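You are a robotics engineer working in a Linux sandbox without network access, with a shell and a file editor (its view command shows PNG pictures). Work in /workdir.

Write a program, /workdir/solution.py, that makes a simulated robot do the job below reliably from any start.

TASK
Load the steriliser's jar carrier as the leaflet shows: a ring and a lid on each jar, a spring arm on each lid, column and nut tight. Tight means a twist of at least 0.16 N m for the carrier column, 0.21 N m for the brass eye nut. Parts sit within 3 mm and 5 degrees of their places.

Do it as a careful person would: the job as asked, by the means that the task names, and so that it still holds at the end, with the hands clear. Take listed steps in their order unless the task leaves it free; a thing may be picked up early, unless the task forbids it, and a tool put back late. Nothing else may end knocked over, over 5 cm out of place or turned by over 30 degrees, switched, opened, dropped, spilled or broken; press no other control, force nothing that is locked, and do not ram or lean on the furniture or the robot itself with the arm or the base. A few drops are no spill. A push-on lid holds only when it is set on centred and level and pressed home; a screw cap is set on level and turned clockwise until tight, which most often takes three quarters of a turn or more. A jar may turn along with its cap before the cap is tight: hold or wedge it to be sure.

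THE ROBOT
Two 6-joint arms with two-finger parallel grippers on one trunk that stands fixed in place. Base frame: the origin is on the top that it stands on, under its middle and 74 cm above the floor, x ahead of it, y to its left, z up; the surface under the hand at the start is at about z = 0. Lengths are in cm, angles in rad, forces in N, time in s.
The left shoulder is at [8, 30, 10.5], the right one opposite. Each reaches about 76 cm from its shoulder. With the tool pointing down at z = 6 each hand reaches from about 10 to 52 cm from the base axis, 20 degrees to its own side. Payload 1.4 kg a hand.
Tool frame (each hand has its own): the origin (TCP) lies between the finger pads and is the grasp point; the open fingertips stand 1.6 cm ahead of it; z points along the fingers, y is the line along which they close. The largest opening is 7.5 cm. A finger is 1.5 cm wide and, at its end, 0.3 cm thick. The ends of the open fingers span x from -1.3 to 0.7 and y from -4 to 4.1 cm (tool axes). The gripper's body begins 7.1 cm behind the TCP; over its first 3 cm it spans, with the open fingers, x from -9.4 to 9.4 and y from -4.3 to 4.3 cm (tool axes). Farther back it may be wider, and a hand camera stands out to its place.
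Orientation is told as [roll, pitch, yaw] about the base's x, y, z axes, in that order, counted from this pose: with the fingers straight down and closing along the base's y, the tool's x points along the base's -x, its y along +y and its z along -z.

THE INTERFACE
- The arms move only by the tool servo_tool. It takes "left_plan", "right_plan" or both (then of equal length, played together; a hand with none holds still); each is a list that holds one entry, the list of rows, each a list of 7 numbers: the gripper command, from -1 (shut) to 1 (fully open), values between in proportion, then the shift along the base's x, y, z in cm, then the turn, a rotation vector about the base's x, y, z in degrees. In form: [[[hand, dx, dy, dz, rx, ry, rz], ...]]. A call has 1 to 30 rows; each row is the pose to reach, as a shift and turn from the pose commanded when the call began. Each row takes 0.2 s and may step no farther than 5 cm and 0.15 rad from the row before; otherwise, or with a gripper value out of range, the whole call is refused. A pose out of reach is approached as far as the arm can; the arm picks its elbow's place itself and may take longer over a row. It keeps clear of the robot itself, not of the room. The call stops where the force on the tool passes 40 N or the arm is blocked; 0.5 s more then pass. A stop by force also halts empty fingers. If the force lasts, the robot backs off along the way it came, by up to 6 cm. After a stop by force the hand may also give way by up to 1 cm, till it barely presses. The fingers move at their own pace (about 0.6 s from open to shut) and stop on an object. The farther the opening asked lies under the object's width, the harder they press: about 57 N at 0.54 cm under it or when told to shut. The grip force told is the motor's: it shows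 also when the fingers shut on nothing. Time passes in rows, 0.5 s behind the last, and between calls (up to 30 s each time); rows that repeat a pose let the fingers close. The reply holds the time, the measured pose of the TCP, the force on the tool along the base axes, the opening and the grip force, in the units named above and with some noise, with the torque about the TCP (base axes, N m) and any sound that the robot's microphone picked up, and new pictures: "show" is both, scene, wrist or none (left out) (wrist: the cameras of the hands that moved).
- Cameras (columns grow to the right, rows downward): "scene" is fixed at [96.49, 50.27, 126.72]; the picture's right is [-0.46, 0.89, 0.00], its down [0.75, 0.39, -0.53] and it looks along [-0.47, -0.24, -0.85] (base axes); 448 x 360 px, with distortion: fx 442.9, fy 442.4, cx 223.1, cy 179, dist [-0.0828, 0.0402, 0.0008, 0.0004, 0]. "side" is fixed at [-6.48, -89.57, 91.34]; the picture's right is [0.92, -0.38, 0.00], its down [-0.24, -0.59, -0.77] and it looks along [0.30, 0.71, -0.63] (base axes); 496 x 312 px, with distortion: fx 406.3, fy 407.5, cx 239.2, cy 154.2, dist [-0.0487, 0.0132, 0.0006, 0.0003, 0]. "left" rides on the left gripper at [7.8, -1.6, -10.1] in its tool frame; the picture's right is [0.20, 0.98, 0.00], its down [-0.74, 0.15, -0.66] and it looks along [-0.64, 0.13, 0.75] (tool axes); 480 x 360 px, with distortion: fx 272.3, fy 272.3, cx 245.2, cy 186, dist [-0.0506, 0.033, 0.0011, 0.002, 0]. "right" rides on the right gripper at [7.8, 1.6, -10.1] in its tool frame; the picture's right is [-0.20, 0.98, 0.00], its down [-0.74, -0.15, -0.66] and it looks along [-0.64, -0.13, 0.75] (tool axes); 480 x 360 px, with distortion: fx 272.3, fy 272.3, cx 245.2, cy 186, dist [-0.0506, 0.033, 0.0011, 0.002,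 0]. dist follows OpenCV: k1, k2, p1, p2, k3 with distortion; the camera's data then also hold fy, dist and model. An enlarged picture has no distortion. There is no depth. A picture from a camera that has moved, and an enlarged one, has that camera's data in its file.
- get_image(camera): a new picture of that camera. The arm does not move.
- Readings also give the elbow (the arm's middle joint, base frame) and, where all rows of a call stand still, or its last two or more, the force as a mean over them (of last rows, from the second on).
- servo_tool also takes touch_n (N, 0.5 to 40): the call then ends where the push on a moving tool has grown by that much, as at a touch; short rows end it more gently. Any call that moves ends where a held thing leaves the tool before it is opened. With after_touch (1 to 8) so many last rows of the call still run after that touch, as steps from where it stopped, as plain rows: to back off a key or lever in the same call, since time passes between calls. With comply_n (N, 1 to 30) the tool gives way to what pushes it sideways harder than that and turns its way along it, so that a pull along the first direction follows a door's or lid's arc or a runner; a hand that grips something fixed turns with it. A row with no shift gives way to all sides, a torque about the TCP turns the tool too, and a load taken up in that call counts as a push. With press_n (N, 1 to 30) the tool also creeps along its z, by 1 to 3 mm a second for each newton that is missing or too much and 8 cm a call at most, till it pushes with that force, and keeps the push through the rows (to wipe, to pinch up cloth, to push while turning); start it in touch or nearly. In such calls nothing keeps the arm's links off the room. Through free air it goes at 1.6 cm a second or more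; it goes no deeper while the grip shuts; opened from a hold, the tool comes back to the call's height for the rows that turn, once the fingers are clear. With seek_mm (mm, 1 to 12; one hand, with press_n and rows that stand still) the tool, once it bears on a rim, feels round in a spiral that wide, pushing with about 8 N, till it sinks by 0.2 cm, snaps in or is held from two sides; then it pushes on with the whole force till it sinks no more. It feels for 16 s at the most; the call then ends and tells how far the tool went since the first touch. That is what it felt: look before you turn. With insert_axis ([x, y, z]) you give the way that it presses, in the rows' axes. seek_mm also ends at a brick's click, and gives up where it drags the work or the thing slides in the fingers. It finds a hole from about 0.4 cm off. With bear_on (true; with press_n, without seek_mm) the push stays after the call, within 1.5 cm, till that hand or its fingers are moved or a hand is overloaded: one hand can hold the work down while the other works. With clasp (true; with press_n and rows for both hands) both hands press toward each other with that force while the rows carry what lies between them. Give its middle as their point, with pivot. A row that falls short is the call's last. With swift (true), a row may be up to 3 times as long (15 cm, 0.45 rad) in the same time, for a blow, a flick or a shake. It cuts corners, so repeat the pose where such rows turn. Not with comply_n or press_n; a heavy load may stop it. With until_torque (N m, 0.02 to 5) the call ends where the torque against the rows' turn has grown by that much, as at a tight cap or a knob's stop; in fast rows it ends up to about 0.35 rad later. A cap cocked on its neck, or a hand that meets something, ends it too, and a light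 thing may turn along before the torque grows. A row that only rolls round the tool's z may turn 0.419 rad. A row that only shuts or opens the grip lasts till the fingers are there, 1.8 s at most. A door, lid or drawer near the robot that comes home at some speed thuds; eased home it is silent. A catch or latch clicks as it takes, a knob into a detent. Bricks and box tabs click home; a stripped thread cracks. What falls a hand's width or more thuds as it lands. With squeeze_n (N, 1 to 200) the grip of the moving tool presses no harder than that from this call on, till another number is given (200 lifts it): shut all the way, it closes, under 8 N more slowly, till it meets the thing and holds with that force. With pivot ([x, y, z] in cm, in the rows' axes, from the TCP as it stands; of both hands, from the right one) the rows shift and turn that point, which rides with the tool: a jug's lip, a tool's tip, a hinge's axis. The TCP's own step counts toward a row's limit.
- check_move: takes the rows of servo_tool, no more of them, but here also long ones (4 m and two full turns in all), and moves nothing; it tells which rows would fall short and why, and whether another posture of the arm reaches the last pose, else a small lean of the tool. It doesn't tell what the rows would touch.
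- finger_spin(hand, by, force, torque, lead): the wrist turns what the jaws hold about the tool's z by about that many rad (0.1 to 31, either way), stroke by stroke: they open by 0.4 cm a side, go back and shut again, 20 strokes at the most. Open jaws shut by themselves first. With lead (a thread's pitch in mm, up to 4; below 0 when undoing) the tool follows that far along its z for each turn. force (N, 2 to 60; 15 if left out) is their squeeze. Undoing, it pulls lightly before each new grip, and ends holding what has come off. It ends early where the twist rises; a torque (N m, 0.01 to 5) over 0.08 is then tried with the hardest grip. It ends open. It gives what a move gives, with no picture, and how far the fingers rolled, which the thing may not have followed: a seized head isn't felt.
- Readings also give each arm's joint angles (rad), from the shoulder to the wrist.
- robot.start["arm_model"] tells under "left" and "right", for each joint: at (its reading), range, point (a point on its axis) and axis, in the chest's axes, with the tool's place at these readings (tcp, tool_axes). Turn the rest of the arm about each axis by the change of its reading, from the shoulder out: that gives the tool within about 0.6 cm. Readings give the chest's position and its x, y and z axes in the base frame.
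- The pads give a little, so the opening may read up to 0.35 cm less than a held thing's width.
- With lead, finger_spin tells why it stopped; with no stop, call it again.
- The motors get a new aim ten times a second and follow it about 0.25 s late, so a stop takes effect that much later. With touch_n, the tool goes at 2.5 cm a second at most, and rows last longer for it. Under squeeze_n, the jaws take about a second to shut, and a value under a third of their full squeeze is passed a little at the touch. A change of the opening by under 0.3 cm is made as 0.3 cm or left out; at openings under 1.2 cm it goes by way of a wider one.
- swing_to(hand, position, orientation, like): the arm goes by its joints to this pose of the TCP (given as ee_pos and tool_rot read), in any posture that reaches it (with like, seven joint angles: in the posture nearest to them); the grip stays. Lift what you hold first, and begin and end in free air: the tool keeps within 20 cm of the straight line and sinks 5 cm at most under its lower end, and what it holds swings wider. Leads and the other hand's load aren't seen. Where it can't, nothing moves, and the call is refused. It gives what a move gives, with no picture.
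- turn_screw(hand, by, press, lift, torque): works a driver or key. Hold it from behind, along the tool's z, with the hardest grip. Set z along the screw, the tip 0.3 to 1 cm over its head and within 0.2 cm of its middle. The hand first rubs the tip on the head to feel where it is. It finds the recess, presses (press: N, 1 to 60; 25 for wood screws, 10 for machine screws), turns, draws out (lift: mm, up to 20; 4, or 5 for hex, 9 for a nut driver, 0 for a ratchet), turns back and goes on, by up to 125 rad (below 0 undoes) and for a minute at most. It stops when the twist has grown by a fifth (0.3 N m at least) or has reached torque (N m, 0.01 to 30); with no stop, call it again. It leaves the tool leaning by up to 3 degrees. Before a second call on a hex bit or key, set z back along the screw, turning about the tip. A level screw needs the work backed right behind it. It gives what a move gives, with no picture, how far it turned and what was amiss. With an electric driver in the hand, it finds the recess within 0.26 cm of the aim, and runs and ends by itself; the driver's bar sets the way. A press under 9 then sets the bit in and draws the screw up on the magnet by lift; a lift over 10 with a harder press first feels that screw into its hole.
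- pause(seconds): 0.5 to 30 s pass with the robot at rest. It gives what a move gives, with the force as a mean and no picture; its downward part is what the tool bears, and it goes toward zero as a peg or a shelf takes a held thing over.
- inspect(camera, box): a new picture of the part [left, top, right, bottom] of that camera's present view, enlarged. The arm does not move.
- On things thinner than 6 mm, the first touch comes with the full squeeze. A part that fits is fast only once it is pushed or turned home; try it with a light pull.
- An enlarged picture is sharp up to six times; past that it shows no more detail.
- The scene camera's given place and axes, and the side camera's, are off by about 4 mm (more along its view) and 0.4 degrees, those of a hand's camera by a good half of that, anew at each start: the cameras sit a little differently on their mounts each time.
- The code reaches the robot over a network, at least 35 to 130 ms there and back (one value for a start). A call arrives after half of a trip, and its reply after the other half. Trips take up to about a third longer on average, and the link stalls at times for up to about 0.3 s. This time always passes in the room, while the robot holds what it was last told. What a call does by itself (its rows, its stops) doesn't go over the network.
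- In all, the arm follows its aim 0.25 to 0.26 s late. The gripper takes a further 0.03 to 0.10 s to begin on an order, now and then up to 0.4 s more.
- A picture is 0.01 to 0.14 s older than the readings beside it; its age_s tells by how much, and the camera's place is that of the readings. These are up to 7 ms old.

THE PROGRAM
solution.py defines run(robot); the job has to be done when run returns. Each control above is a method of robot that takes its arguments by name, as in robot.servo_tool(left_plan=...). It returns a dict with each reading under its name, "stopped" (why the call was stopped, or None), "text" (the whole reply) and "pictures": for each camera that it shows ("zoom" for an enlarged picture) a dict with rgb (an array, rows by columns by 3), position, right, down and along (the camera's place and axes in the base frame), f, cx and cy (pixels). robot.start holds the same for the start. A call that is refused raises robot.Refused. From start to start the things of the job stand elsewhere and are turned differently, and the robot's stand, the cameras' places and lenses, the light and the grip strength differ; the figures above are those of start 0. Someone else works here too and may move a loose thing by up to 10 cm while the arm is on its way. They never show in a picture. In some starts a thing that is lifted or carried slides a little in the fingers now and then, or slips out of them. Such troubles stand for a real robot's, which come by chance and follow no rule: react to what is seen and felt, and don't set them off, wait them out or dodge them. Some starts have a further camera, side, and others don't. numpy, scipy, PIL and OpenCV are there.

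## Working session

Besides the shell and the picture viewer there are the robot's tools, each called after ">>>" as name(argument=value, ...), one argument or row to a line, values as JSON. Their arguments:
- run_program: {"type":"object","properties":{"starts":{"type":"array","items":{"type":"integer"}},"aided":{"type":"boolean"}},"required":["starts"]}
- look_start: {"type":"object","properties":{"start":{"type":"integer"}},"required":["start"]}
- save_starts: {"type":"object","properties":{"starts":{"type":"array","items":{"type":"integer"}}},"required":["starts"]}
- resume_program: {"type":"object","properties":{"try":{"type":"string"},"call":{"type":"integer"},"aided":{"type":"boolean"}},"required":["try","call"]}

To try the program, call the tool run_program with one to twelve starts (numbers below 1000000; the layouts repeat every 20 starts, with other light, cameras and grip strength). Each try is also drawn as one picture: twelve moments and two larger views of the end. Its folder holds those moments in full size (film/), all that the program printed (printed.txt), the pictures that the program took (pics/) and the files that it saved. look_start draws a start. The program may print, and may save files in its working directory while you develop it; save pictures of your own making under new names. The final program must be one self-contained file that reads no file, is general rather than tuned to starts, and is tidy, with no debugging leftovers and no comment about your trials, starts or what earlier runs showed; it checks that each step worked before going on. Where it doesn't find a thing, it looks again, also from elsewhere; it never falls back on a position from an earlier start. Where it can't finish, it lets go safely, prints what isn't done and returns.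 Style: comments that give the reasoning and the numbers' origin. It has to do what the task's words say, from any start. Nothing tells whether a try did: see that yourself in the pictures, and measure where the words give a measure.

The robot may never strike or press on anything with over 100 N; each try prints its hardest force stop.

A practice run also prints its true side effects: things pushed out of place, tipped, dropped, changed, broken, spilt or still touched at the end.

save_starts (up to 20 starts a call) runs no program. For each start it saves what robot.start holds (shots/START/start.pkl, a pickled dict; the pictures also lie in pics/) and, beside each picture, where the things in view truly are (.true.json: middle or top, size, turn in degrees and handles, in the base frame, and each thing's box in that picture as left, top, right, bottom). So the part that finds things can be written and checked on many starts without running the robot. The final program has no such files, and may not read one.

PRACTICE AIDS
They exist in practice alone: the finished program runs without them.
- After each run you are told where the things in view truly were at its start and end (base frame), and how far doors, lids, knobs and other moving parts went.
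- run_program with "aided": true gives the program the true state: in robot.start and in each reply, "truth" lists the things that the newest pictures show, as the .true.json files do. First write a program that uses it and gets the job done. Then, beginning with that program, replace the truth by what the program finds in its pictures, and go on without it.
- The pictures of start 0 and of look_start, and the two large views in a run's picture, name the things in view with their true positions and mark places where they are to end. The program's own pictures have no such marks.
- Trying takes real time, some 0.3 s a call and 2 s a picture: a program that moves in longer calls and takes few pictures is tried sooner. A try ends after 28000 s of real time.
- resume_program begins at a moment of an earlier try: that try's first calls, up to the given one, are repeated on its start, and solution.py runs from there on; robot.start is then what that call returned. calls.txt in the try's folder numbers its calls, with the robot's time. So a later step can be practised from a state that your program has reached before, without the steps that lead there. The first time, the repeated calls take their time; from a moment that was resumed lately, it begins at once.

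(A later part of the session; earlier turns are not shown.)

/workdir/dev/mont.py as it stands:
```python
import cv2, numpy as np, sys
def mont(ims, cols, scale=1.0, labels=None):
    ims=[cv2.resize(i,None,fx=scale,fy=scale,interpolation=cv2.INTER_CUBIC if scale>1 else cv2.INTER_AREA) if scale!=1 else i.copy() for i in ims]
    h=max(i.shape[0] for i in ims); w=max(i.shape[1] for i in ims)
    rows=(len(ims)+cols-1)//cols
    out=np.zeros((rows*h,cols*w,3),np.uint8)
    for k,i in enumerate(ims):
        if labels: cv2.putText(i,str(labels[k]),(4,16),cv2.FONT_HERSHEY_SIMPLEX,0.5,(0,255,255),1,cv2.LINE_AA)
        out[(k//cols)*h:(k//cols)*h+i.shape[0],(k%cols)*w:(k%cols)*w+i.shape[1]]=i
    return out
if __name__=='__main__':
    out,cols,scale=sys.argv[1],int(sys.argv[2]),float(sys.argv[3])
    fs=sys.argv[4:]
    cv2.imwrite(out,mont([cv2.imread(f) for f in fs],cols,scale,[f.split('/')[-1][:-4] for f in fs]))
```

View /workdir/v/sc0.png

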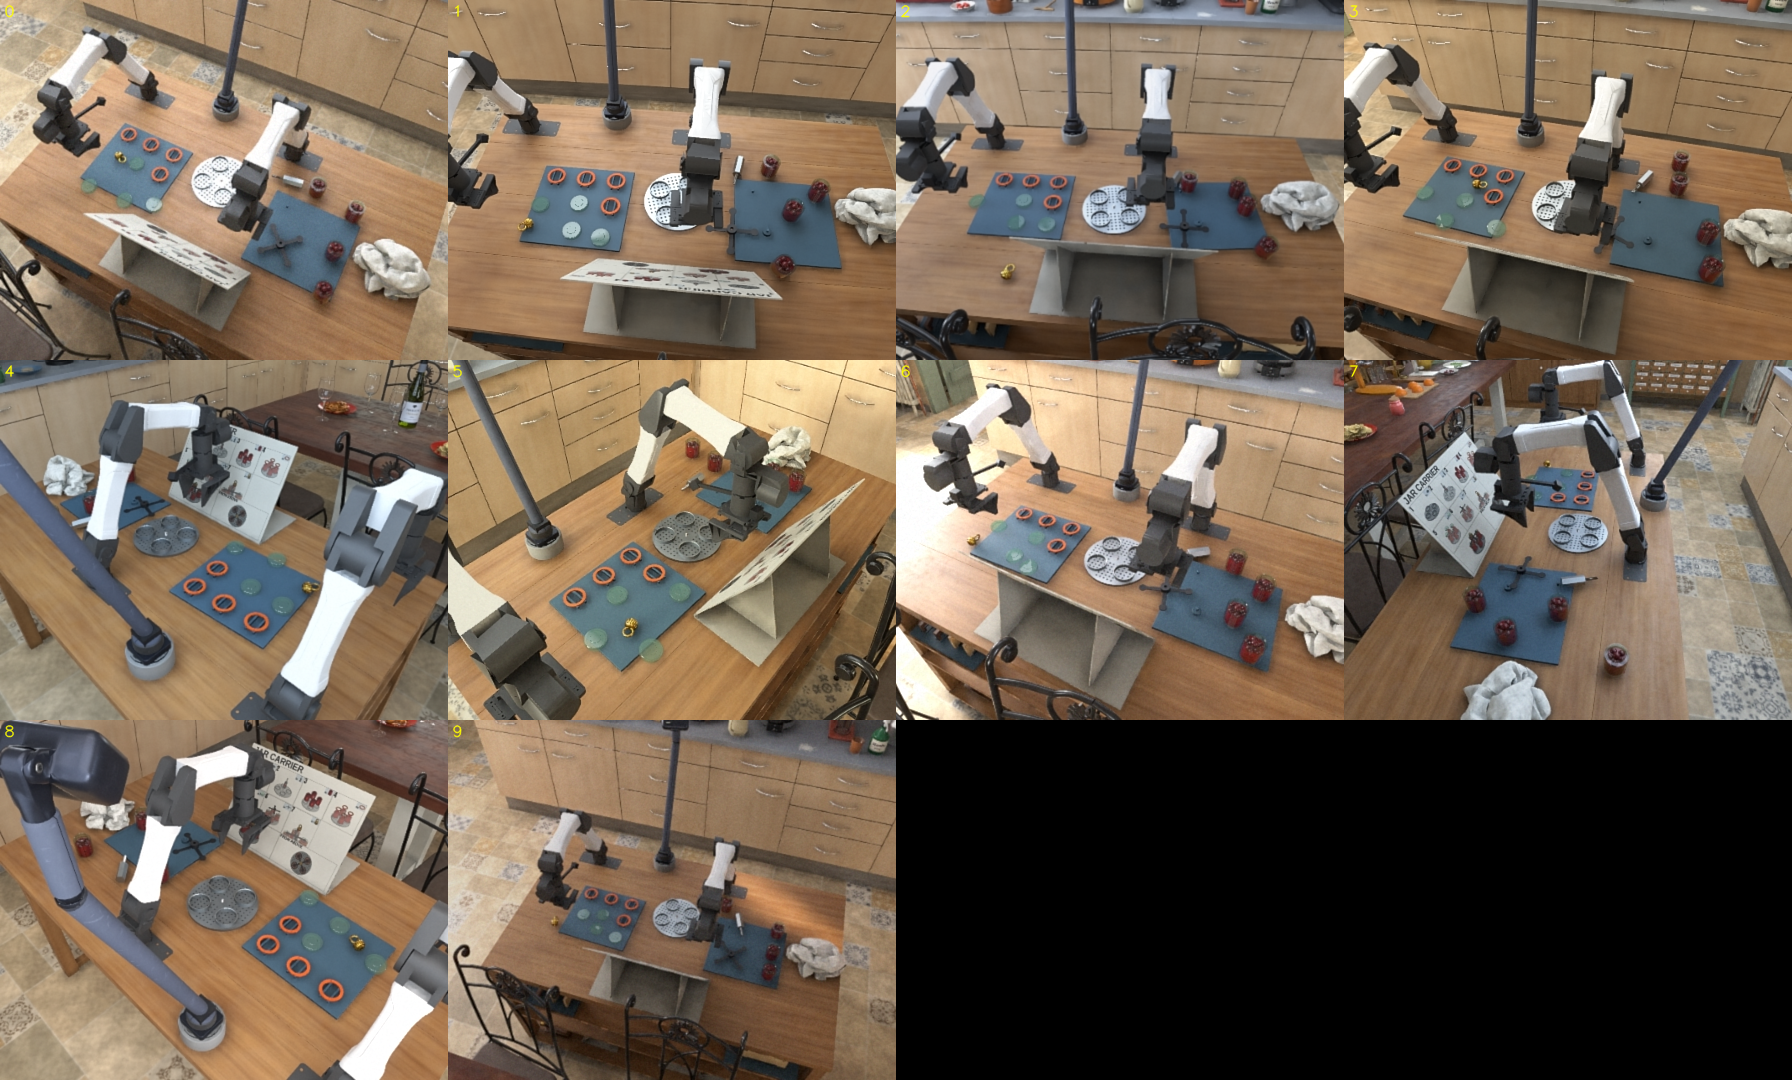

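View /workdir/v/sc1.png

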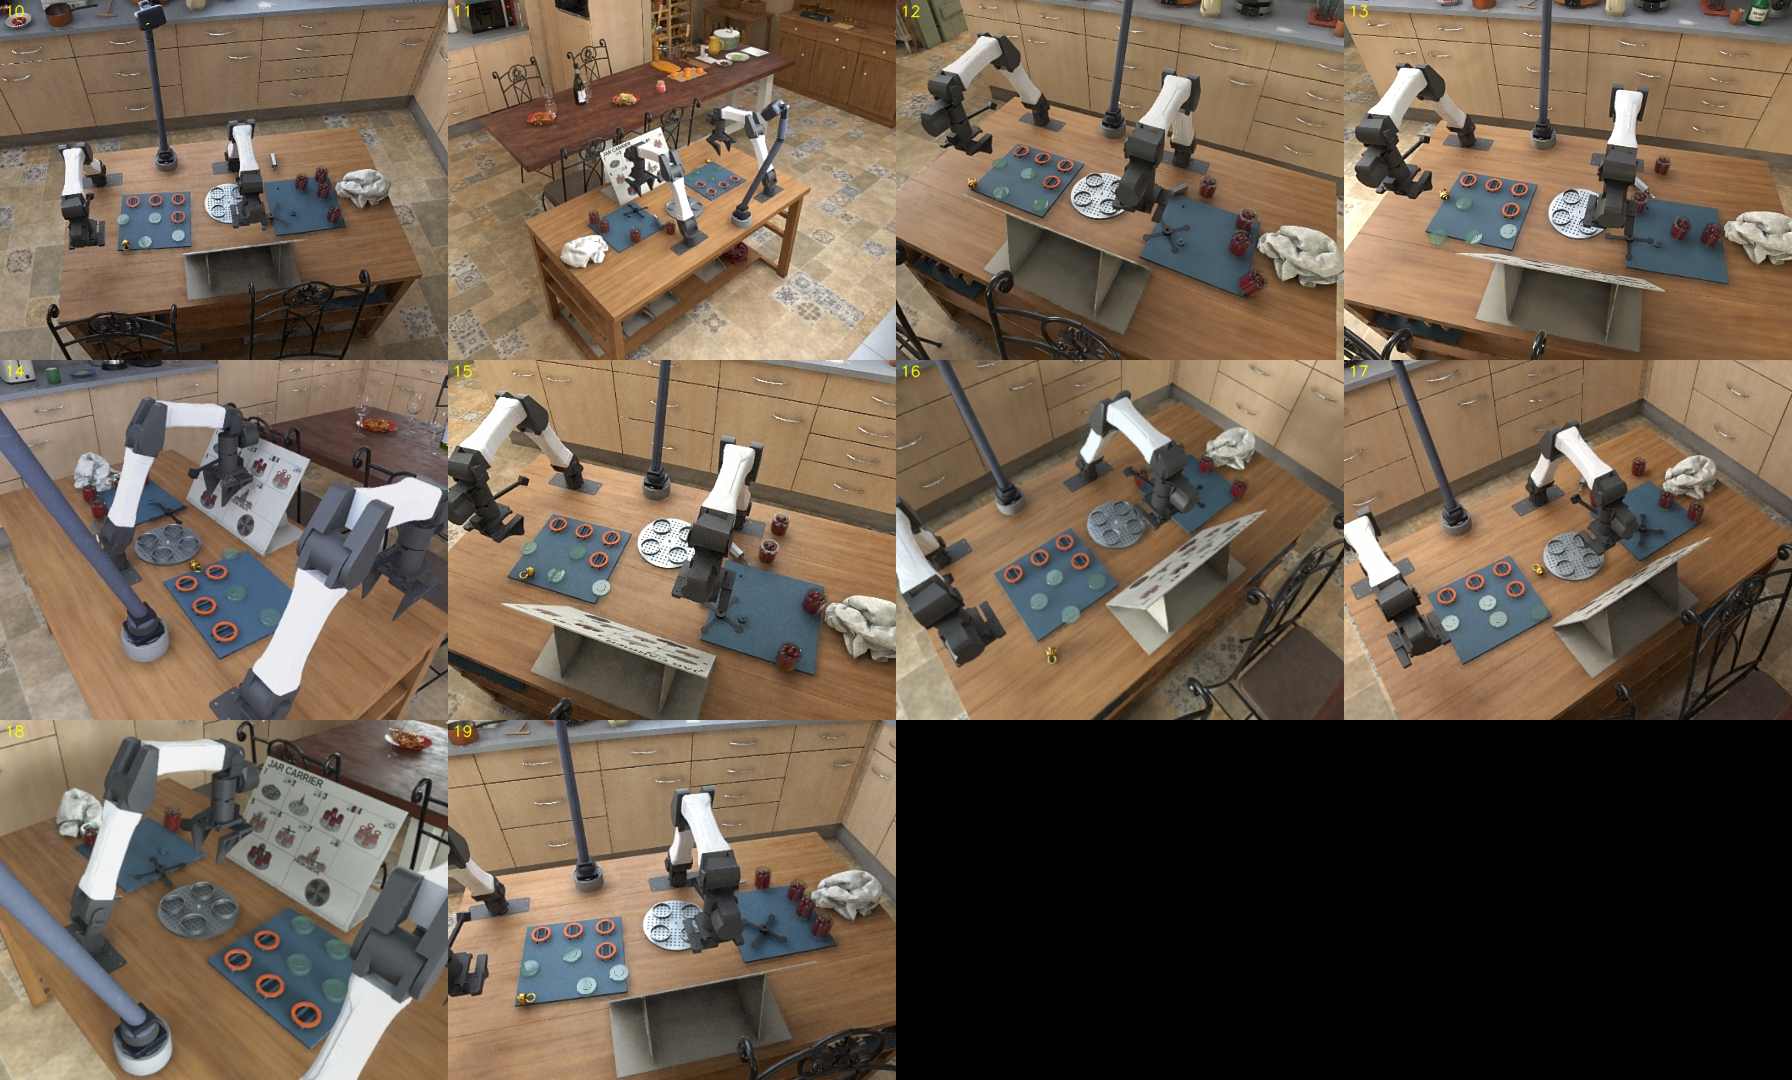

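```bash
cd /workdir; cat > solution.py <<'E'
import numpy as np, cv2, time
def run(robot):
    print([m for m in dir(robot) if not m.startswith('_')])
    def z(cam, box, name):
        t=time.time()
        r=robot.inspect(camera=cam, box=box)
        p=r['pictures']['zoom']
        print(name, p['rgb'].shape, {k:v for k,v in p.items() if k!='rgb'}, time.time()-t)
        cv2.imwrite(name+'.png', p['rgb'][:,:,::-1])
        return r
    r=z('scene',[235,30,410,200],'leaf')
    print(r.keys()); print(r['text'])
    z('scene',[250,35,335,115],'leaf1')
    z('scene',[315,60,405,140],'leaf2')
    z('scene',[235,80,320,160],'leaf3')
    z('scene',[280,115,370,195],'leaf4')
    z('scene',[150,155,245,225],'base')
    z('scene',[215,205,305,285],'rings')
    z('scene',[275,205,365,285],'lids')
    z('scene',[115,115,205,195],'spring')
E
```

```text
(no output)
```

>>> run_program(
  starts=[18],
)

```text
start 18: the program ran to its end; ended at 1 s after 9 calls; force stops 0; side effects: none; picture: runs/002_start18/film.png
truly, at the start (base frame, cm): round carrier base middle [31.9, 23.4, 1.0], turned -94.0 degrees; small cherry jar middle [27.1, 67.0, 4.3], turned -15.0 degrees; rubber jar ring middle [26.8, 4.0, 1.8], turned -90.0 degrees; glass jar lid middle [35.8, -5.5, 1.5], turned -90.0 degrees; small cherry jar middle [24.2, 56.6, 4.3], turned -157.0 degrees; rubber jar ring middle [26.8, -5.5, 1.8], turned -90.0 degrees; glass jar lid middle [35.8, -15.0, 1.5], turned -90.0 degrees; small cherry jar middle [37.1, 66.8, 4.3], turned -78.0 degrees; rubber jar ring middle [26.8, -15.0, 1.8], turned -90.0 degrees; glass jar lid middle [45.9, 2.1, 1.5], turned -35.0 degrees; small cherry jar middle [51.5, 59.9, 3.9], turned -99.0 degrees; rubber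 jar ring middle [35.8, 4.0, 1.8], turned -90.0 degrees; glass jar lid middle [45.5, -8.2, 1.5], turned -156.0 degrees; four-armed lid spring middle [34.2, 42.5, 1.5], turned -16.0 degrees; carrier column middle [15.3, 41.7, 1.4], turned 150.0 degrees; brass eye nut middle [43.8, -20.8, 1.4], turned -154.0 degrees
truly, at the end (base frame, cm): round carrier base middle [31.9, 23.4, 1.0], turned -94.0 degrees; small cherry jar middle [27.1, 67.0, 4.3], turned -15.0 degrees; rubber jar ring middle [26.8, 4.0, 1.8], turned -90.0 degrees; glass jar lid middle [35.8, -5.5, 1.5], turned -90.0 degrees; small cherry jar middle [24.2, 56.6, 4.3], turned -157.0 degrees; rubber jar ring middle [26.8, -5.5, 1.8], turned -90.0 degrees; glass jar lid middle [35.8, -15.0, 1.5], turned -90.0 degrees; small cherry jar middle [37.1, 66.8, 4.3], turned -78.0 degrees; rubber jar ring middle [26.8, -15.0, 1.8], turned -90.0 degrees; glass jar lid middle [45.9, 2.1, 1.5], turned -35.0 degrees; small cherry jar middle [51.5, 59.9, 3.9], turned -99.0 degrees; rubber jar ring middle [35.8, 4.0, 1.8], turned -90.0 degrees; glass jar lid middle [45.5, -8.2, 1.5], turned -156.0 degrees; four-armed lid spring middle [34.2, 42.5, 1.5], turned -16.0 degrees; carrier column middle [15.3, 41.7, 1.4], turned 150.0 degrees; brass eye nut middle [43.8, -20.8, 1.4], turned -154.0 degrees
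), 'down': array([-0.4164, -0.4719, -0.7771]), 'along': array([ 0.5141,  0.5827, -0.6294]), 'f': 913.4, 'cx': 14.8, 'cy': 314.5, 'age_s': 0.11} 0.46756601333618164
dict_keys(['stopped', 'text', '2.06 times; it has an f, cx and cy of its own', 'pictures'])
2.06 times; it has an f, cx and cy of its own
leaf1 (358, 448, 3) {'position': array([-19.35, -42.31,  71.26]), 'right': array([ 0.7498, -0.6616,  0.    ]), 'down': array([-0.4164, -0.4719, -0.7771]), 'along': array([ 0.5141,  0.5827, -0.6294]), 'f': 1937.5, 'cx': -83.1, 'cy': 639.3, 'age_s': 0.076} 0.41252589225769043
leaf2 (358, 448, 3) {'position': array([-19.35, -42.31,  71.26]), 'right': array([ 0.7498, -0.6616,  0.    ]), 'down': array([-0.4164, -0.4719, -0.7771]), 'along': array([ 0.5141,  0.5827, -0.6294]), 'f': 1931.6, 'cx': -381.3, 'cy': 529.4, 'age_s': 0.062} 0.28574538230895996
leaf3 (358, 448, 3) {'position': array([-19.35, -42.31,  71.26]), 'right': array([ 0.7498, -0.6616,  0.    ]), 'down': array([-0.4164, -0.4719, -0.7771]), 'along': array([ 0.5141,  0.5827, -0.6294]), 'f': 1961.8, 'cx': -18.7, 'cy': 442.6, 'age_s': 0.048} 0.299940824508667
leaf4 (358, 448, 3) {'position': array([-19.35, -42.31,  71.26]), 'right': array([ 0.7498, -0.6616,  0.    ]), 'down': array([-0.4164, -0.4719, -0.7771]), 'along': array([ 0.5141,  0.5827, -0.6294]), 'f': 1963.8, 'cx': -231.5, 'cy': 287.0, 'age_s': 0.101} 0.2827584743499756
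base (358, 448, 3) {'position': array([-19.35, -42.31,  71.26]), 'right': array([ 0.7498, -0.6616,  0.    ]), 'down': array([-0.4164, -0.4719, -0.7771]), 'along': array([ 0.5141,  0.5827, -0.6294]), 'f': 2083.6, 'cx': 344.9, 'cy': 127.2, 'age_s': 0.077} 0.3070847988128662
rings (358, 448, 3) {'position': array([-19.35, -42.31,  71.26]), 'right': array([ 0.7498, -0.6616,  0.    ]), 'down': array([-0.4164, -0.4719, -0.7771]), 'along': array([ 0.5141,  0.5827, -0.6294]), 'f': 1963.8, 'cx': 59.3, 'cy': -115.5, 'age_s': 0.073} 0.30452919006347656
lids (358, 448, 3) {'position': array([-19.35, -42.31,  71.26]), 'right': array([ 0.7498, -0.6616,  0.    ]), 'down': array([-0.4164, -0.4719, -0.7771]), 'along': array([ 0.5141,  0.5827, -0.6294]), 'f': 1951.6, 'cx': -206.8, 'cy': -114.7, 'age_s': 0.069} 0.2863178253173828
spring (358, 448, 3) {'position': array([-19.35, -42.31,  71.26]), 'right': array([ 0.7498, -0.6616,  0.    ]), 'down': array([-0.4164, -0.4719, -0.7771]), 'along': array([ 0.5141,  0.5827, -0.6294]), 'f': 1967.9, 'cx': 506.0, 'cy': 286.9, 'age_s': 0.055} 0.30097317695617676
```

```bash
cd /workdir; ls -R runs | head -50; head -5 runs/002*/printed.txt; cat runs/002*/calls.txt; R=runs/002_start18; python3 dev/mont.py v/a.png 2 2 $R/leaf1.png $R/leaf2.png $R/leaf3.png $R/leaf4.png;  python3 dev/mont.py v/b.png 2 2 $R/base.png $R/rings.png $R/lids.png $R/spring.png
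```

```text
runs:
002_start18

runs/002_start18:
base.png
calls.txt
film
film.png
leaf.png
leaf1.png
leaf2.png
leaf3.png
leaf4.png
lids.png
pics
printed.txt
rings.png
solution.py
spring.png

runs/002_start18/film:
00_0s.png
01_0s.png
02_0s.png
03_0s.png
04_0s.png
05_0s.png
06_1s.png
07_1s.png
08_1s.png
09_1s.png
10_1s.png
11_1s.png

runs/002_start18/pics:
000_left.json
000_left.png
000_right.json
000_right.png
000_scene.json
000_scene.png
000_side.json
000_side.png
001_zoom.json
001_zoom.png
002_zoom.json
002_zoom.png
003_zoom.json
003_zoom.png
004_zoom.json
['Refused', 'start']
leaf (358, 448, 3) {'position': array([-19.35, -42.31,  71.26]), 'right': array([ 0.7498, -0.6616,  0.    ]), 'down': array([-0.4164, -0.4719, -0.7771]), 'along': array([ 0.5141,  0.5827, -0.6294]), 'f': 913.4, 'cx': 14.8, 'cy': 314.5, 'age_s': 0.11} 0.46756601333618164
dict_keys(['stopped', 'text', '2.06 times; it has an f, cx and cy of its own', 'pictures'])
2.06 times; it has an f, cx and cy of its own
leaf1 (358, 448, 3) {'position': array([-19.35, -42.31,  71.26]), 'right': array([ 0.7498, -0.6616,  0.    ]), 'down': array([-0.4164, -0.4719, -0.7771]), 'along': array([ 0.5141,  0.5827, -0.6294]), 'f': 1937.5, 'cx': -83.1, 'cy': 639.3, 'age_s': 0.076} 0.41252589225769043
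1 0.1 s inspect
2 0.2 s inspect
3 0.3 s inspect
4 0.4 s inspect
5 0.5 s inspect
6 0.7 s inspect
7 0.8 s inspect
8 0.9 s inspect
9 1.0 s inspect
```

View /workdir/v/a.png

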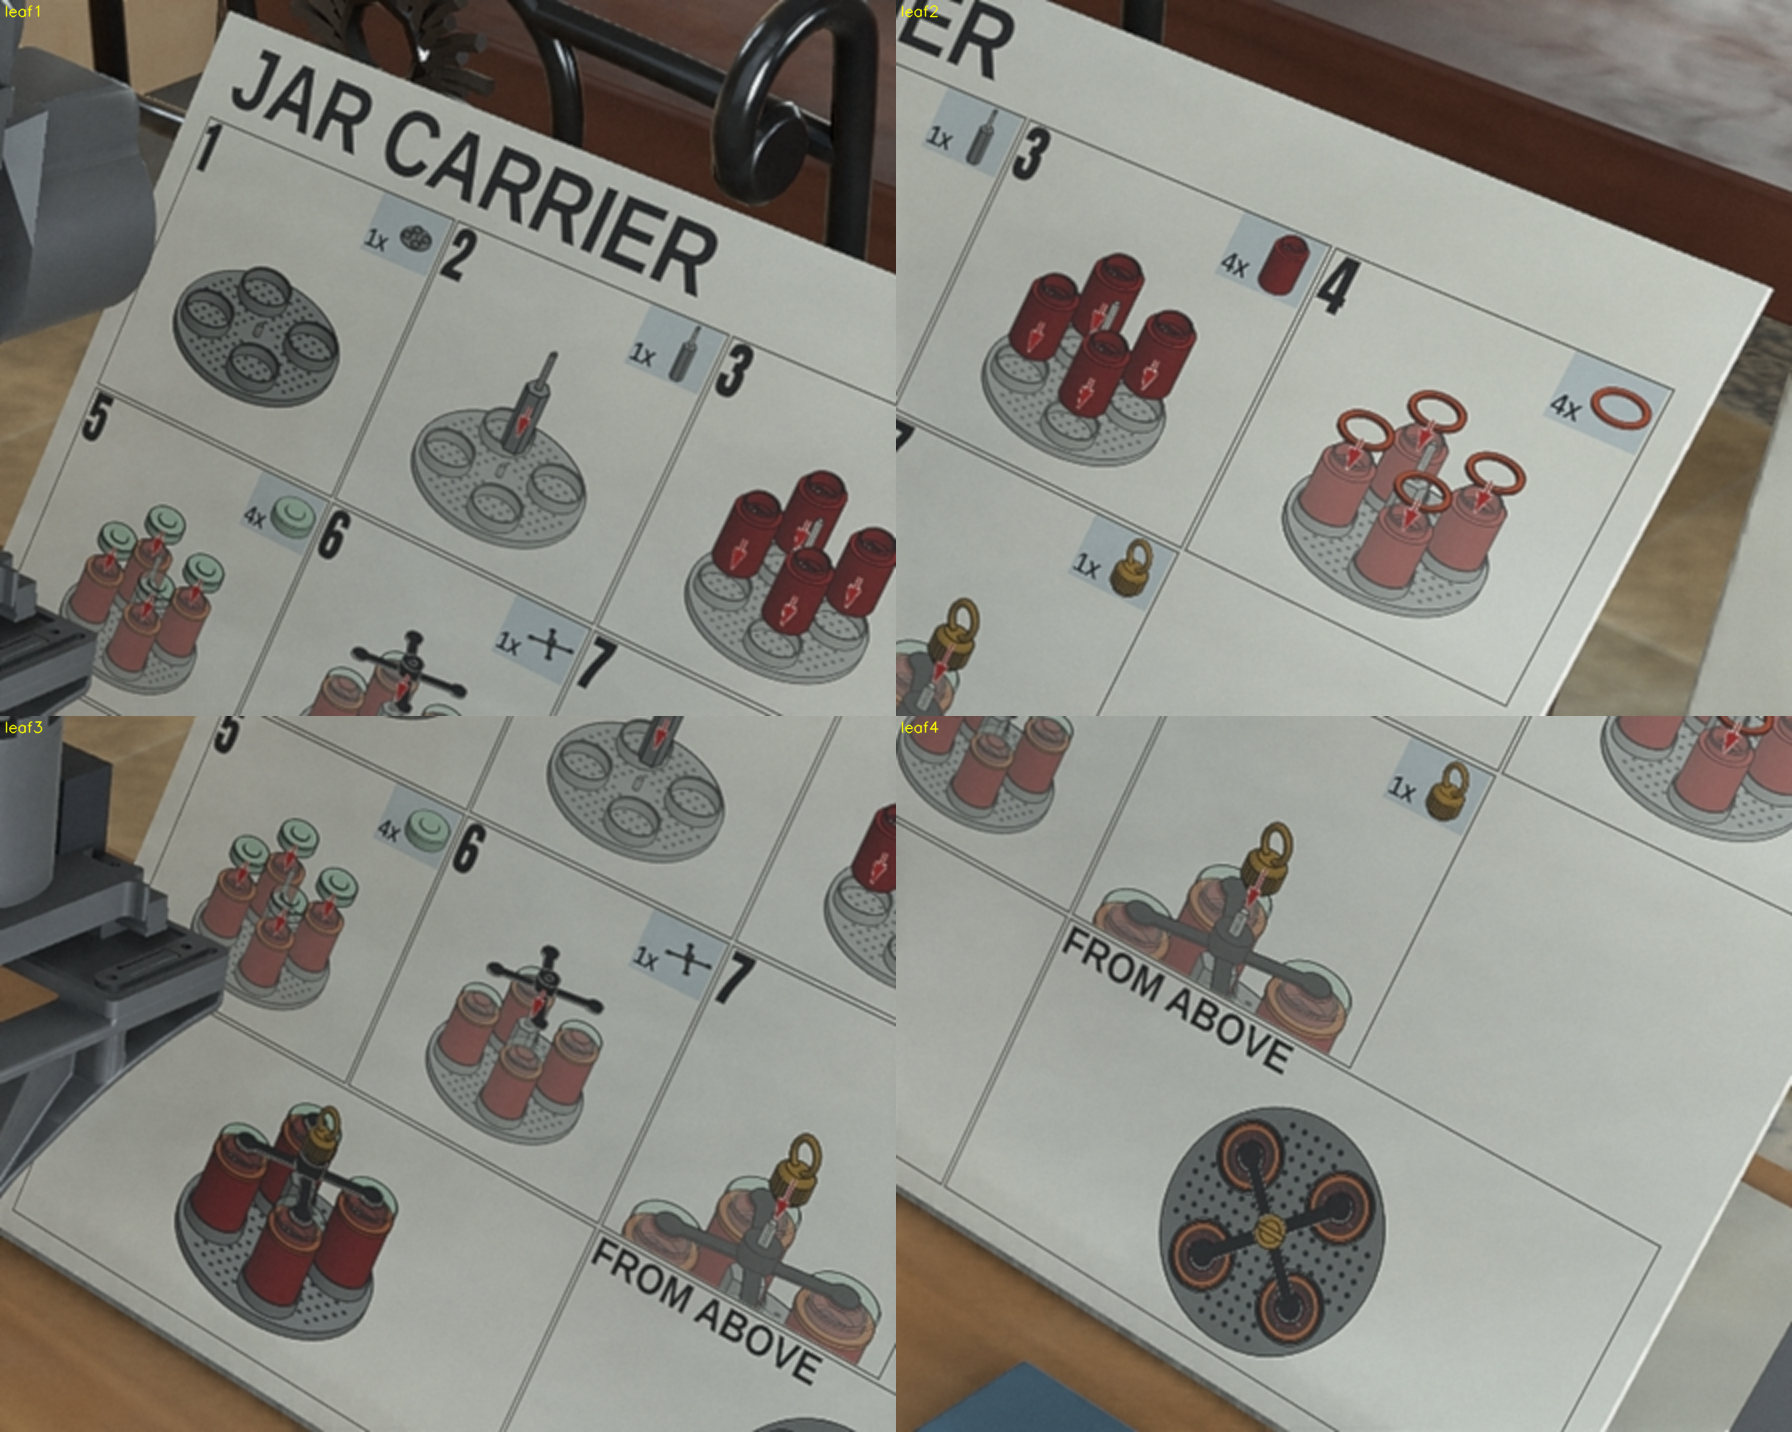

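View /workdir/v/b.png

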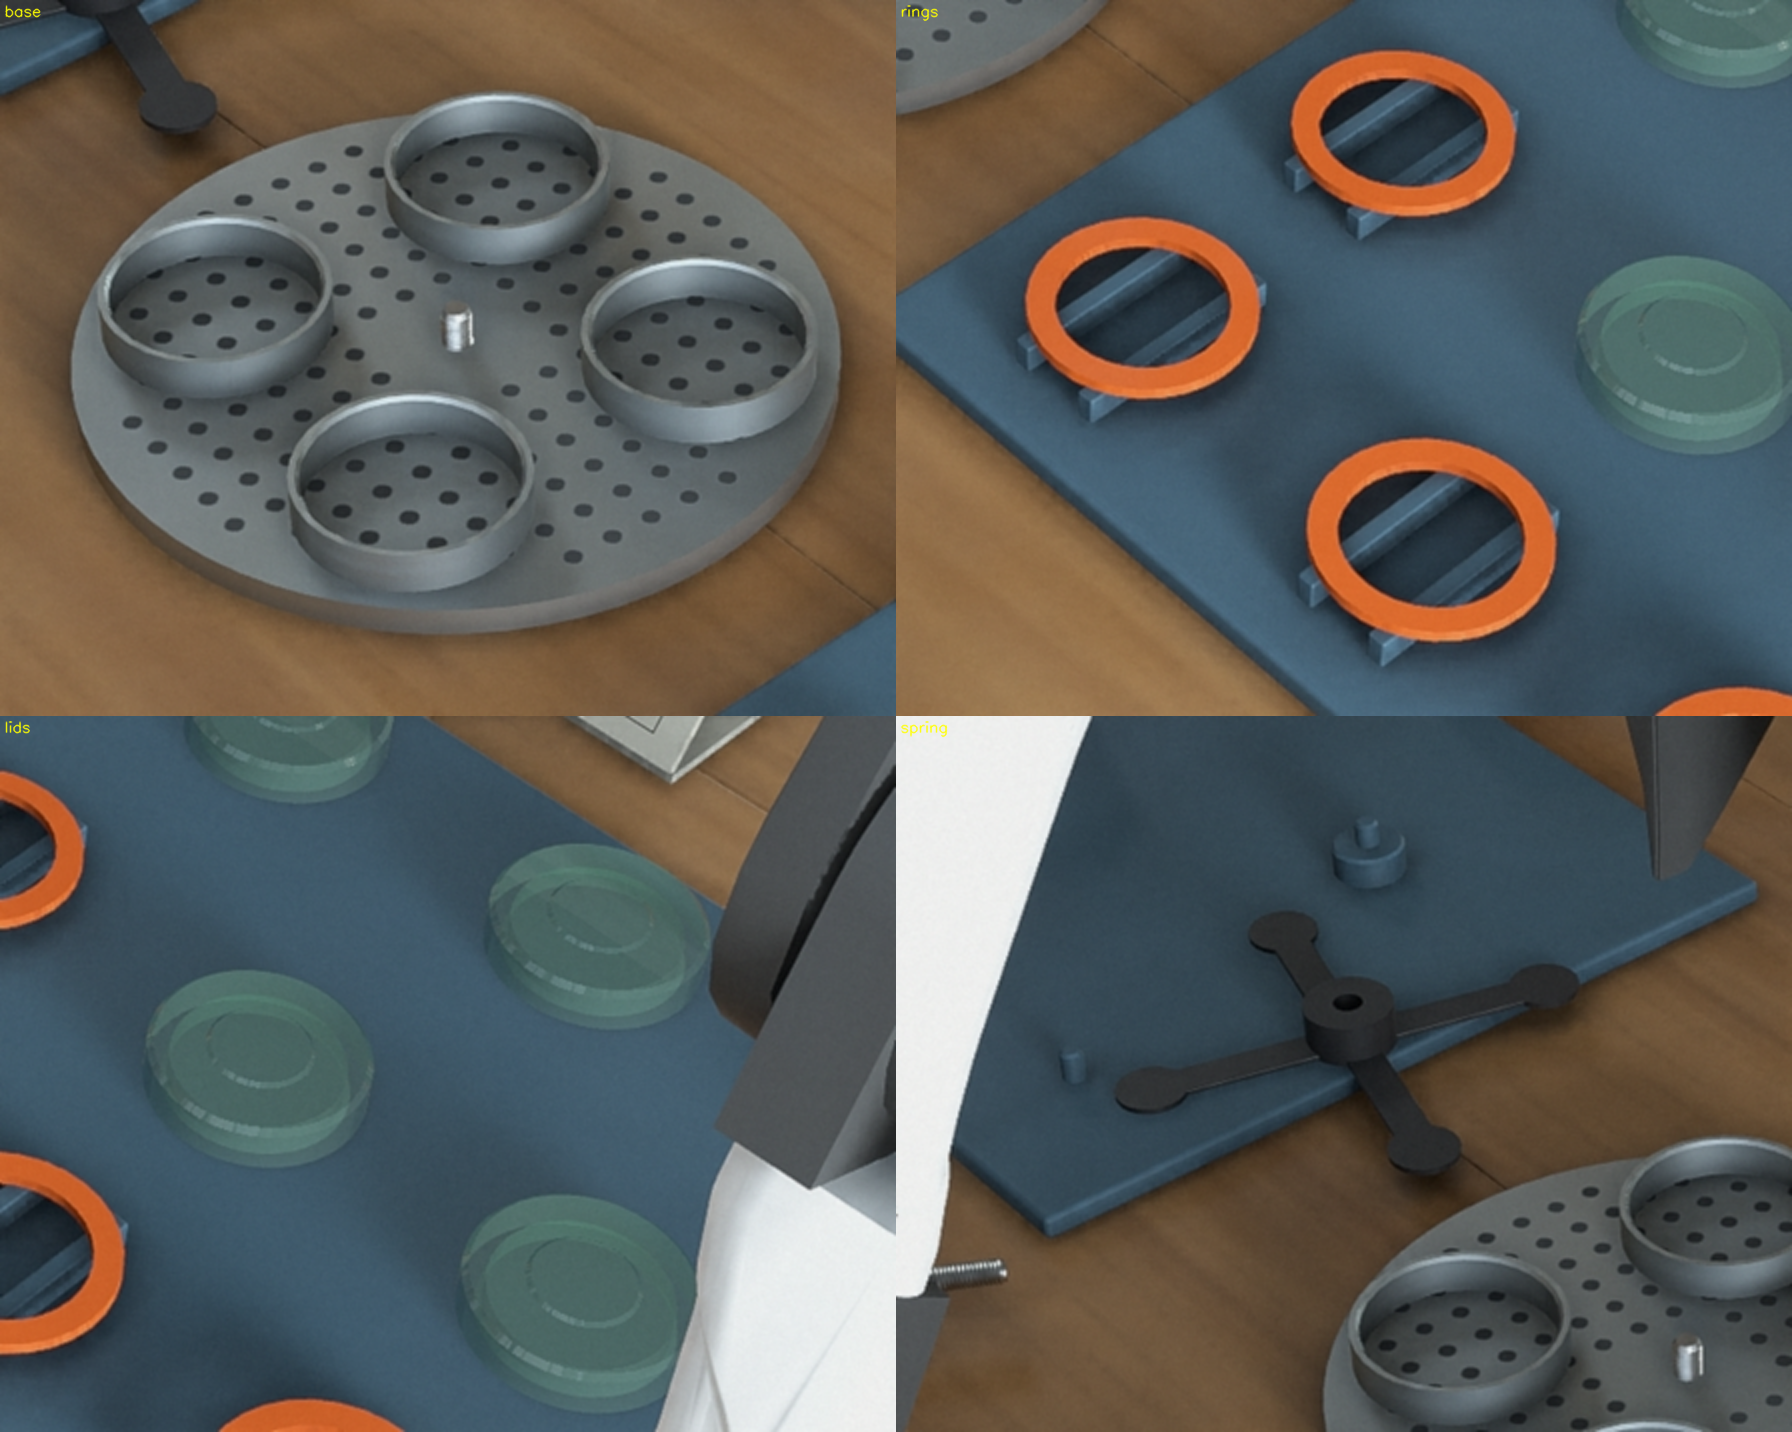

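```bash
cd /workdir; cat > dev/kin.py <<'E'
import numpy as np
from scipy.spatial.transform import Rotation as Rot
R0=np.diag([-1.,1,-1])
def rv(v): return Rot.from_rotvec(v).as_matrix()
def vr(R): return Rot.from_matrix(R).as_rotvec()
def rpy(r): return Rot.from_euler('xyz',r).as_matrix()@R0
class Kin:
    def __init__(s,start,side):
        m=start['arm_model'][side]; idx=[0,1,3,4,5,6]
        c=np.array(start['chest position'])
        s.at=np.array(m['at'])[idx]; s.rng=np.array(m['range'])[idx]
        s.pt=np.array(m['point'])[idx]+c; s.ax=np.array(m['axis'])[idx]; s.ax/=np.linalg.norm(s.ax,axis=1)[:,None]
        s.tcp=np.array(m['tcp'])+c; s.R=Rot.from_matrix(np.array(m['tool_axes']).T).as_matrix()
    def fk(s,q,full=False):
        R=np.eye(3);t=np.zeros(3);P=[];A=[]
        for i in range(6):
            P.append(R@s.pt[i]+t);A.append(R@s.ax[i])
            Ri=rv(s.ax[i]*(q[i]-s.at[i])); t=t+R@(s.pt[i]-Ri@s.pt[i]); R=R@Ri
        p=R@s.tcp+t; Rt=R@s.R
        return (p,Rt,np.array(P),np.array(A)) if full else (p,Rt)
    def ik(s,p,R,q0=None):
        q=np.array(s.at if q0 is None else q0,float)
        for it in range(60):
            pp,RR,P,A=s.fk(q,True)
            e=np.r_[p-pp,20*vr(R@RR.T)]
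            if np.linalg.norm(e)<1e-3:break
            J=np.vstack([np.cross(A,pp-P).T,20*A.T])
            d=np.linalg.solve(J.T@J+0.05*np.eye(6),J.T@e)
            d*=min(1,0.4/np.abs(d).max()); q=np.clip(q+d,s.rng[:,0],s.rng[:,1])
        return q,np.linalg.norm(e)
E
python3 - <<'E'
import sys,pickle; sys.path.insert(0,'/workdir/dev')
from kin import *
s=pickle.load(open('/workdir/shots/0/start.pkl','rb'))
k=Kin(s,'left')
for tilt in (0,15,30,45,60,90,-15,-30):
    print('tilt outwards',tilt)
    for z in (1,4,8,11,14,17,20,25):
        ok=[]
        for r in range(6,76,1):
            q,e=k.ik(np.array([6+r,30,z]),rpy([0,-np.radians(tilt),0]))
            if e<0.05: ok.append(r)
        print('  z',z,(min(ok),max(ok)) if ok else None,end=';')
    print()
for i in range(20):
    s=pickle.load(open(f'/workdir/shots/{i}/start.pkl','rb'))
    m=s['arm_model']
    print(i,s['chest position'],m['left']['point'][0],m['right']['point'][0],s['left_ee_pos'],s['right_ee_pos'],[ (c,round(p['f']),p['rgb'].shape[:2]) for c,p in s['pictures'].items()])
E
```

```text
tilt outwards 0
  z 1 (6, 46);  z 4 (6, 45);  z 8 (6, 43);  z 11 (6, 40);  z 14 (9, 36);  z 17 (15, 29);  z 20 None;  z 25 None;
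tilt outwards 15
  z 1 (6, 53);  z 4 (6, 52);  z 8 (6, 50);  z 11 (6, 49);  z 14 (6, 47);  z 17 (9, 44);  z 20 (13, 40);  z 25 None;
tilt outwards 30
  z 1 (6, 60);  z 4 (6, 59);  z 8 (6, 57);  z 11 (6, 56);  z 14 (6, 54);  z 17 (6, 52);  z 20 (8, 50);  z 25 (13, 45);
tilt outwards 45
  z 1 (13, 66);  z 4 (12, 65);  z 8 (9, 64);  z 11 (6, 63);  z 14 (6, 61);  z 17 (6, 60);  z 20 (6, 58);  z 25 (7, 54);
tilt outwards 60
  z 1 (27, 71);  z 4 (18, 71);  z 8 (17, 70);  z 11 (15, 69);  z 14 (12, 68);  z 17 (8, 67);  z 20 (6, 65);  z 25 (6, 62);
tilt outwards 90
  z 1 (51, 75);  z 4 (48, 75);  z 8 (37, 75);  z 11 (33, 75);  z 14 (30, 75);  z 17 (23, 75);  z 20 (22, 75);  z 25 (18, 74);
tilt outwards -15
  z 1 (6, 39);  z 4 (6, 36);  z 8 (6, 32);  z 11 (6, 27);  z 14 None;  z 17 None;  z 20 None;  z 25 None;
tilt outwards -30
  z 1 (6, 30);  z 4 (6, 27);  z 8 (6, 21);  z 11 None;  z 14 None;  z 17 None;  z 20 None;  z 25 None;
0 [-0.01, 0.01, 10.5] [6.0, 30.0, -4.09] [6.0, -30.0, -4.09] [39.96, 29.26, 11.58] [40.08, -29.34, 12.22] [('scene', 443, (360, 448)), ('right', 272, (360, 480)), ('left', 272, (360, 480)), ('side', 406, (312, 496))]
1 [0.01, -0.0, 10.51] [6.0, 30.0, -4.09] [6.0, -30.0, -4.09] [39.97, 29.17, 11.57] [39.9, -29.29, 12.21] [('scene', 363, (360, 448)), ('right', 272, (360, 480)), ('left', 272, (360, 480)), ('side', 406, (312, 496))]
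2 [0.0, -0.01, 10.51] [6.0, 30.0, -4.09] [6.0, -30.0, -4.09] [39.91, 29.19, 11.56] [39.88, -29.25, 12.27] [('scene', 344, (360, 448)), ('right', 272, (360, 480)), ('left', 272, (360, 480)), ('side', 406, (312, 496))]
3 [0.0, -0.02, 10.51] [6.0, 30.0, -4.09] [6.0, -30.0, -4.09] [39.96, 29.12, 11.48] [40.03, -29.3, 12.18] [('scene', 347, (360, 448)), ('right', 272, (360, 480)), ('left', 272, (360, 480)), ('side', 393, (312, 496))]
4 [-0.01, -0.01, 10.48] [6.0, 30.0, -4.09] [6.0, -30.0, -4.09] [39.87, 29.26, 11.51] [40.05, -29.27, 12.22] [('scene', 384, (360, 448)), ('right', 272, (360, 480)), ('left', 272, (360, 480)), ('side', 406, (312, 496))]
5 [0.01, -0.0, 10.51] [6.0, 30.0, -4.09] [6.0, -30.0, -4.09] [39.79, 29.29, 10.84] [39.93, -29.23, 12.6] [('scene', 388, (360, 448)), ('right', 272, (360, 480)), ('left', 272, (360, 480)), ('side', 404, (312, 496))]
6 [-0.0, -0.02, 10.51] [6.0, 30.0, -4.09] [6.0, -30.0, -4.09] [39.94, 29.2, 11.56] [40.07, -29.21, 12.24] [('scene', 354, (360, 448)), ('right', 272, (360, 480)), ('left', 272, (360, 480)), ('side', 406, (312, 496))]
7 [-0.01, 0.0, 10.51] [6.0, 30.0, -4.09] [6.0, -30.0, -4.09] [39.84, 29.18, 11.6] [39.98, -29.34, 12.28] [('scene', 322, (360, 448)), ('right', 272, (360, 480)), ('left', 272, (360, 480)), ('side', 406, (312, 496))]
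8 [-0.0, 0.01, 10.49] [6.0, 30.0, -4.09] [6.0, -30.0, -4.09] [40.05, 29.23, 11.63] [40.0, -29.39, 12.28] [('scene', 411, (360, 448)), ('right', 272, (360, 480)), ('left', 272, (360, 480)), ('side', 406, (312, 496))]
9 [0.0, 0.0, 10.49] [6.0, 30.0, -4.09] [6.0, -30.0, -4.09] [39.89, 29.17, 11.46] [40.07, -29.26, 12.21] [('scene', 443, (360, 448)), ('right', 272, (360, 480)), ('left', 272, (360, 480)), ('side', 406, (312, 496))]
10 [0.01, -0.01, 10.51] [6.0, 30.0, -4.09] [6.0, -30.0, -4.09] [39.8, 29.21, 11.42] [40.12, -29.19, 12.24] [('scene', 443, (360, 448)), ('right', 272, (360, 480)), ('left', 272, (360, 480)), ('side', 406, (312, 496))]
11 [-0.01, -0.0, 10.5] [6.0, 30.0, -4.09] [6.0, -30.0, -4.09] [40.01, 29.21, 11.53] [40.02, -29.31, 12.2] [('scene', 443, (360, 448)), ('right', 272, (360, 480)), ('left', 272, (360, 480)), ('side', 397, (312, 496))]
12 [-0.01, 0.0, 10.51] [6.0, 30.0, -4.09] [6.0, -30.0, -4.09] [39.87, 29.12, 11.54] [40.0, -29.31, 12.23] [('scene', 344, (360, 448)), ('right', 272, (360, 480)), ('left', 272, (360, 480)), ('side', 406, (312, 496))]
13 [0.01, 0.01, 10.5] [6.0, 30.0, -4.09] [6.0, -30.0, -4.09] [39.86, 29.32, 11.95] [40.1, -29.28, 12.28] [('scene', 323, (360, 448)), ('right', 272, (360, 480)), ('left', 272, (360, 480)), ('side', 406, (312, 496))]
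14 [0.01, 0.0, 10.5] [6.0, 30.0, -4.09] [6.0, -30.0, -4.09] [40.01, 29.14, 11.55] [39.94, -29.25, 12.27] [('scene', 383, (360, 448)), ('right', 272, (360, 480)), ('left', 272, (360, 480)), ('side', 404, (312, 496))]
15 [-0.01, 0.0, 10.49] [6.0, 30.0, -4.09] [6.0, -30.0, -4.09] [40.01, 29.31, 12.77] [39.91, -29.24, 12.13] [('scene', 359, (360, 448)), ('right', 272, (360, 480)), ('left', 272, (360, 480)), ('side', 406, (312, 496))]
16 [0.01, 0.01, 10.49] [6.0, 30.0, -4.09] [6.0, -30.0, -4.09] [39.92, 29.18, 12.04] [40.04, -29.34, 12.19] [('scene', 329, (360, 448)), ('right', 272, (360, 480)), ('left', 272, (360, 480)), ('side', 406, (312, 496))]
17 [-0.01, -0.02, 10.51] [6.0, 30.0, -4.09] [6.0, -30.0, -4.09] [40.04, 29.28, 11.54] [39.95, -29.31, 12.28] [('scene', 443, (360, 448)), ('right', 272, (360, 480)), ('left', 272, (360, 480)), ('side', 367, (312, 496))]
18 [0.0, 0.02, 10.5] [6.0, 30.0, -4.09] [6.0, -30.0, -4.09] [39.95, 29.27, 10.7] [39.94, -29.29, 12.23] [('scene', 443, (360, 448)), ('right', 272, (360, 480)), ('left', 272, (360, 480)), ('side', 338, (312, 496))]
19 [-0.0, -0.01, 10.5] [6.0, 30.0, -4.09] [6.0, -30.0, -4.09] [39.84, 29.29, 11.51] [40.03, -29.31, 12.19] [('scene', 359, (360, 448)), ('right', 272, (360, 480)), ('left', 272, (360, 480)), ('side', 406, (312, 496))]
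```

```bash
cd /workdir; cat > dev/xlib.py <<'E'
import cv2, time, pickle
LOG=[]
class Arm:
    def __init__(s,robot,side):
        s.robot=robot; s.side=side; s.kin=Kin(robot.start,side); s.grip=1.0; s.take(robot.start)
    def take(s,r):
        s.r=r; d=s.side
        if d+'_ee_pos' in r:
            s.p=np.array(r[d+'_ee_pos']); s.R=rpy(r[d+'_tool_rot']); s.q=np.array(r[d+'_joint angles'])[[0,1,3,4,5,6]]
            s.F=np.array(r[d+'_wrist_force']); s.T=np.array(r[d+'_ft_torque']); s.w=r[d+'_width']; s.gf=r[d+'_finger_force']
        return r
    def rows(s,rows,**kw):
        r=s.robot.servo_tool(**{s.side+'_plan':[[list(map(float,x)) for x in rows]]},**kw)
        s.take(r)
        if r['stopped']: print('STOP',r['stopped'])
        return r
    def shift(s,d,w=(0,0,0),step=4.0,rstep=0.13,hold=0,**kw):
        d=np.array(d,float);w=np.array(w,float)
        n=max(1,int(np.ceil(max(np.linalg.norm(d)/step,np.linalg.norm(w)/rstep))))
        calls=int(np.ceil((n+hold)/30)); m=int(np.ceil(n/calls))
        for c in range(calls):
            rows=[[s.grip,*(d/calls*(i+1)/m),*np.degrees(w/calls*(i+1)/m)] for i in range(m)]
            rows+=[rows[-1]]*(hold if c==calls-1 else 0)
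            r=s.rows(rows[:30],**kw)
            if r['stopped']:break
        return r
    def go(s,p,R,fix=0,**kw):
        r=s.shift(np.array(p)-s.p,vr(R@s.R.T),**kw)
        for i in range(fix): r=s.shift(np.array(p)-s.p,vr(R@s.R.T),**kw)
        return r
    def setgrip(s,g,n=1,**kw):
        s.grip=g; return s.rows([[g,0,0,0,0,0,0]]*n,**kw)
    def st(s,tag=''):
        print(tag,'t',s.r.get('clock'),'p',s.p,'rpy',np.degrees(s.r[s.side+'_tool_rot']).round(1),'F',s.F,'T',s.T,'w',s.w,'gf',s.gf,'q',s.q)
    def pic(s,name,box=None,cam=None):
        cam=cam or s.side
        r=s.robot.get_image(camera=cam) if box is None else s.robot.inspect(camera=cam,box=[int(b) for b in box])
        p=r['pictures'][cam if box is None else 'zoom']
        cv2.imwrite(name+'.png',p['rgb'][:,:,::-1])
        LOG.append(dict(name=name,cam=cam,side=s.side,pic={k:v for k,v in p.items() if k!='rgb'},p=s.p,R=s.R,q=s.q,w=s.w,truth=r.get('truth')))
        pickle.dump(LOG,open('log.pkl','wb'))
        return p,r
def proj(p,X):
    d=np.atleast_2d(X)-p['position']; x=d@p['right'];y=d@p['down'];z=d@p['along']
    return np.c_[p['f']*x/z+p['cx'],p.get('fy',p['f'])*y/z+p['cy']]
def ori(az,tilt,roll=0):
    # tool leaning outwards by tilt in the plane of azimuth az, rolled about its own z
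    return rv([0,0,np.radians(az)])@rv([0,-np.radians(tilt),0])@rv([0,0,np.radians(roll)])@R0
def azim(a,p): return np.degrees(np.arctan2(p[1]-a.kin.pt[0][1],p[0]-a.kin.pt[0][0]))
def boxat(p,X,w=80):
    u=proj(p,X)[0]; H,W=p['rgb'].shape[:2]; h=w*H/W
    x=np.clip(u[0]-w/2,0,W-w); y=np.clip(u[1]-h/2,0,H-h)
    return [x,y,x+w,y+h]
def things(r,name): return [t for t in r['truth'] if name in t['name']]
E
cat > dev/mk.sh <<'E'
#!/bin/bash
cd /workdir; cat dev/kin.py dev/xlib.py $1 > solution.py; python3 -c "import ast;ast.parse(open('solution.py').read())"
E
chmod +x dev/mk.sh
cat > dev/e1.py <<'E'
def run(robot):
    L=Arm(robot,'left'); Rr=Arm(robot,'right')
    tr=robot.start['truth']; print(type(tr), tr if isinstance(tr,dict) else tr[:2])
    B=np.array(things(robot.start,'base')[0]['centre'])
    L.pic('open_L'); Rr.pic('open_R')
    k=0
    for (dx,dy,z,tilt,roll) in [(0,0,12,0,0),(0,0,8,0,0),(0,0,12,0,45),(0,0,12,0,90),(0,0,12,0,-45),(0,0,12,0,-90),(0,0,15,0,0),(5,0,12,0,0),(-5,0,12,0,0),(0,5,12,0,0),(0,-5,12,0,0),(0,0,12,15,0),(3,-3,12,-10,0),(0,0,12,0,0)]:
        az=azim(L,B); R=ori(az,tilt,roll)
        p=np.array([B[0]+dx,B[1]+dy,z])
        # keep the camera looking at the base: step back along the view
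        fwd=-R[:,0].copy(); fwd[2]=0
        p=p-fwd*(z*0.55)
        L.go(p,R); L.st('a%d'%k); print('   want',p.round(2), np.degrees(vr(R@L.R.T)).round(2))
        L.go(p,R); L.st('b%d'%k); print('   want',p.round(2), np.degrees(vr(R@L.R.T)).round(2))
        L.pic('base%02d'%k); k+=1
    print(L.r['text'])
    for nm in ('column','jar','spring'):
        T=[t for t in things(robot.start,nm) if 'lid' not in t['name'] or nm=='spring' and 'ring' in t['name']]
        T=[t for t in T if 'rubber' not in t['name']]
        X=np.array(T[-1]['centre']); az=azim(L,X); R=ori(az,10)
        p=X+[0,0,0]; p[2]=12; p[:2]-=8*np.array([np.cos(np.radians(az)),np.sin(np.radians(az))])
        L.go(p,R,fix=1); L.st(nm)
        pp,_=L.pic(nm); L.pic(nm+'_z',boxat(pp,X,170))
    for nm in ('nut','glass','rubber'):
        X=np.array(things(robot.start,nm)[0]['centre']); az=azim(Rr,X); R=ori(az,0)
        p=X+[0,0,0]; p[2]=8; p[:2]-=6*np.array([np.cos(np.radians(az)),np.sin(np.radians(az))])
        Rr.go(p,R,fix=1); Rr.st(nm)
        pp,_=Rr.pic(nm); Rr.pic(nm+'_z',boxat(pp,X,140))
    Rr.setgrip(-1); Rr.st('shut'); Rr.pic('shut_R'); Rr.pic('shut_Rz',[185,110,305,200])
    pp,_=Rr.pic('scene',cam='scene'); Rr.pic('hand',boxat(pp,Rr.p+[0,0,8],110),cam='scene')
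    pp,_=Rr.pic('side',cam='side'); Rr.pic('hand2',boxat(pp,Rr.p+[0,0,8],160),cam='side')
E
dev/mk.sh dev/e1.py
```

```text
(no output)
```

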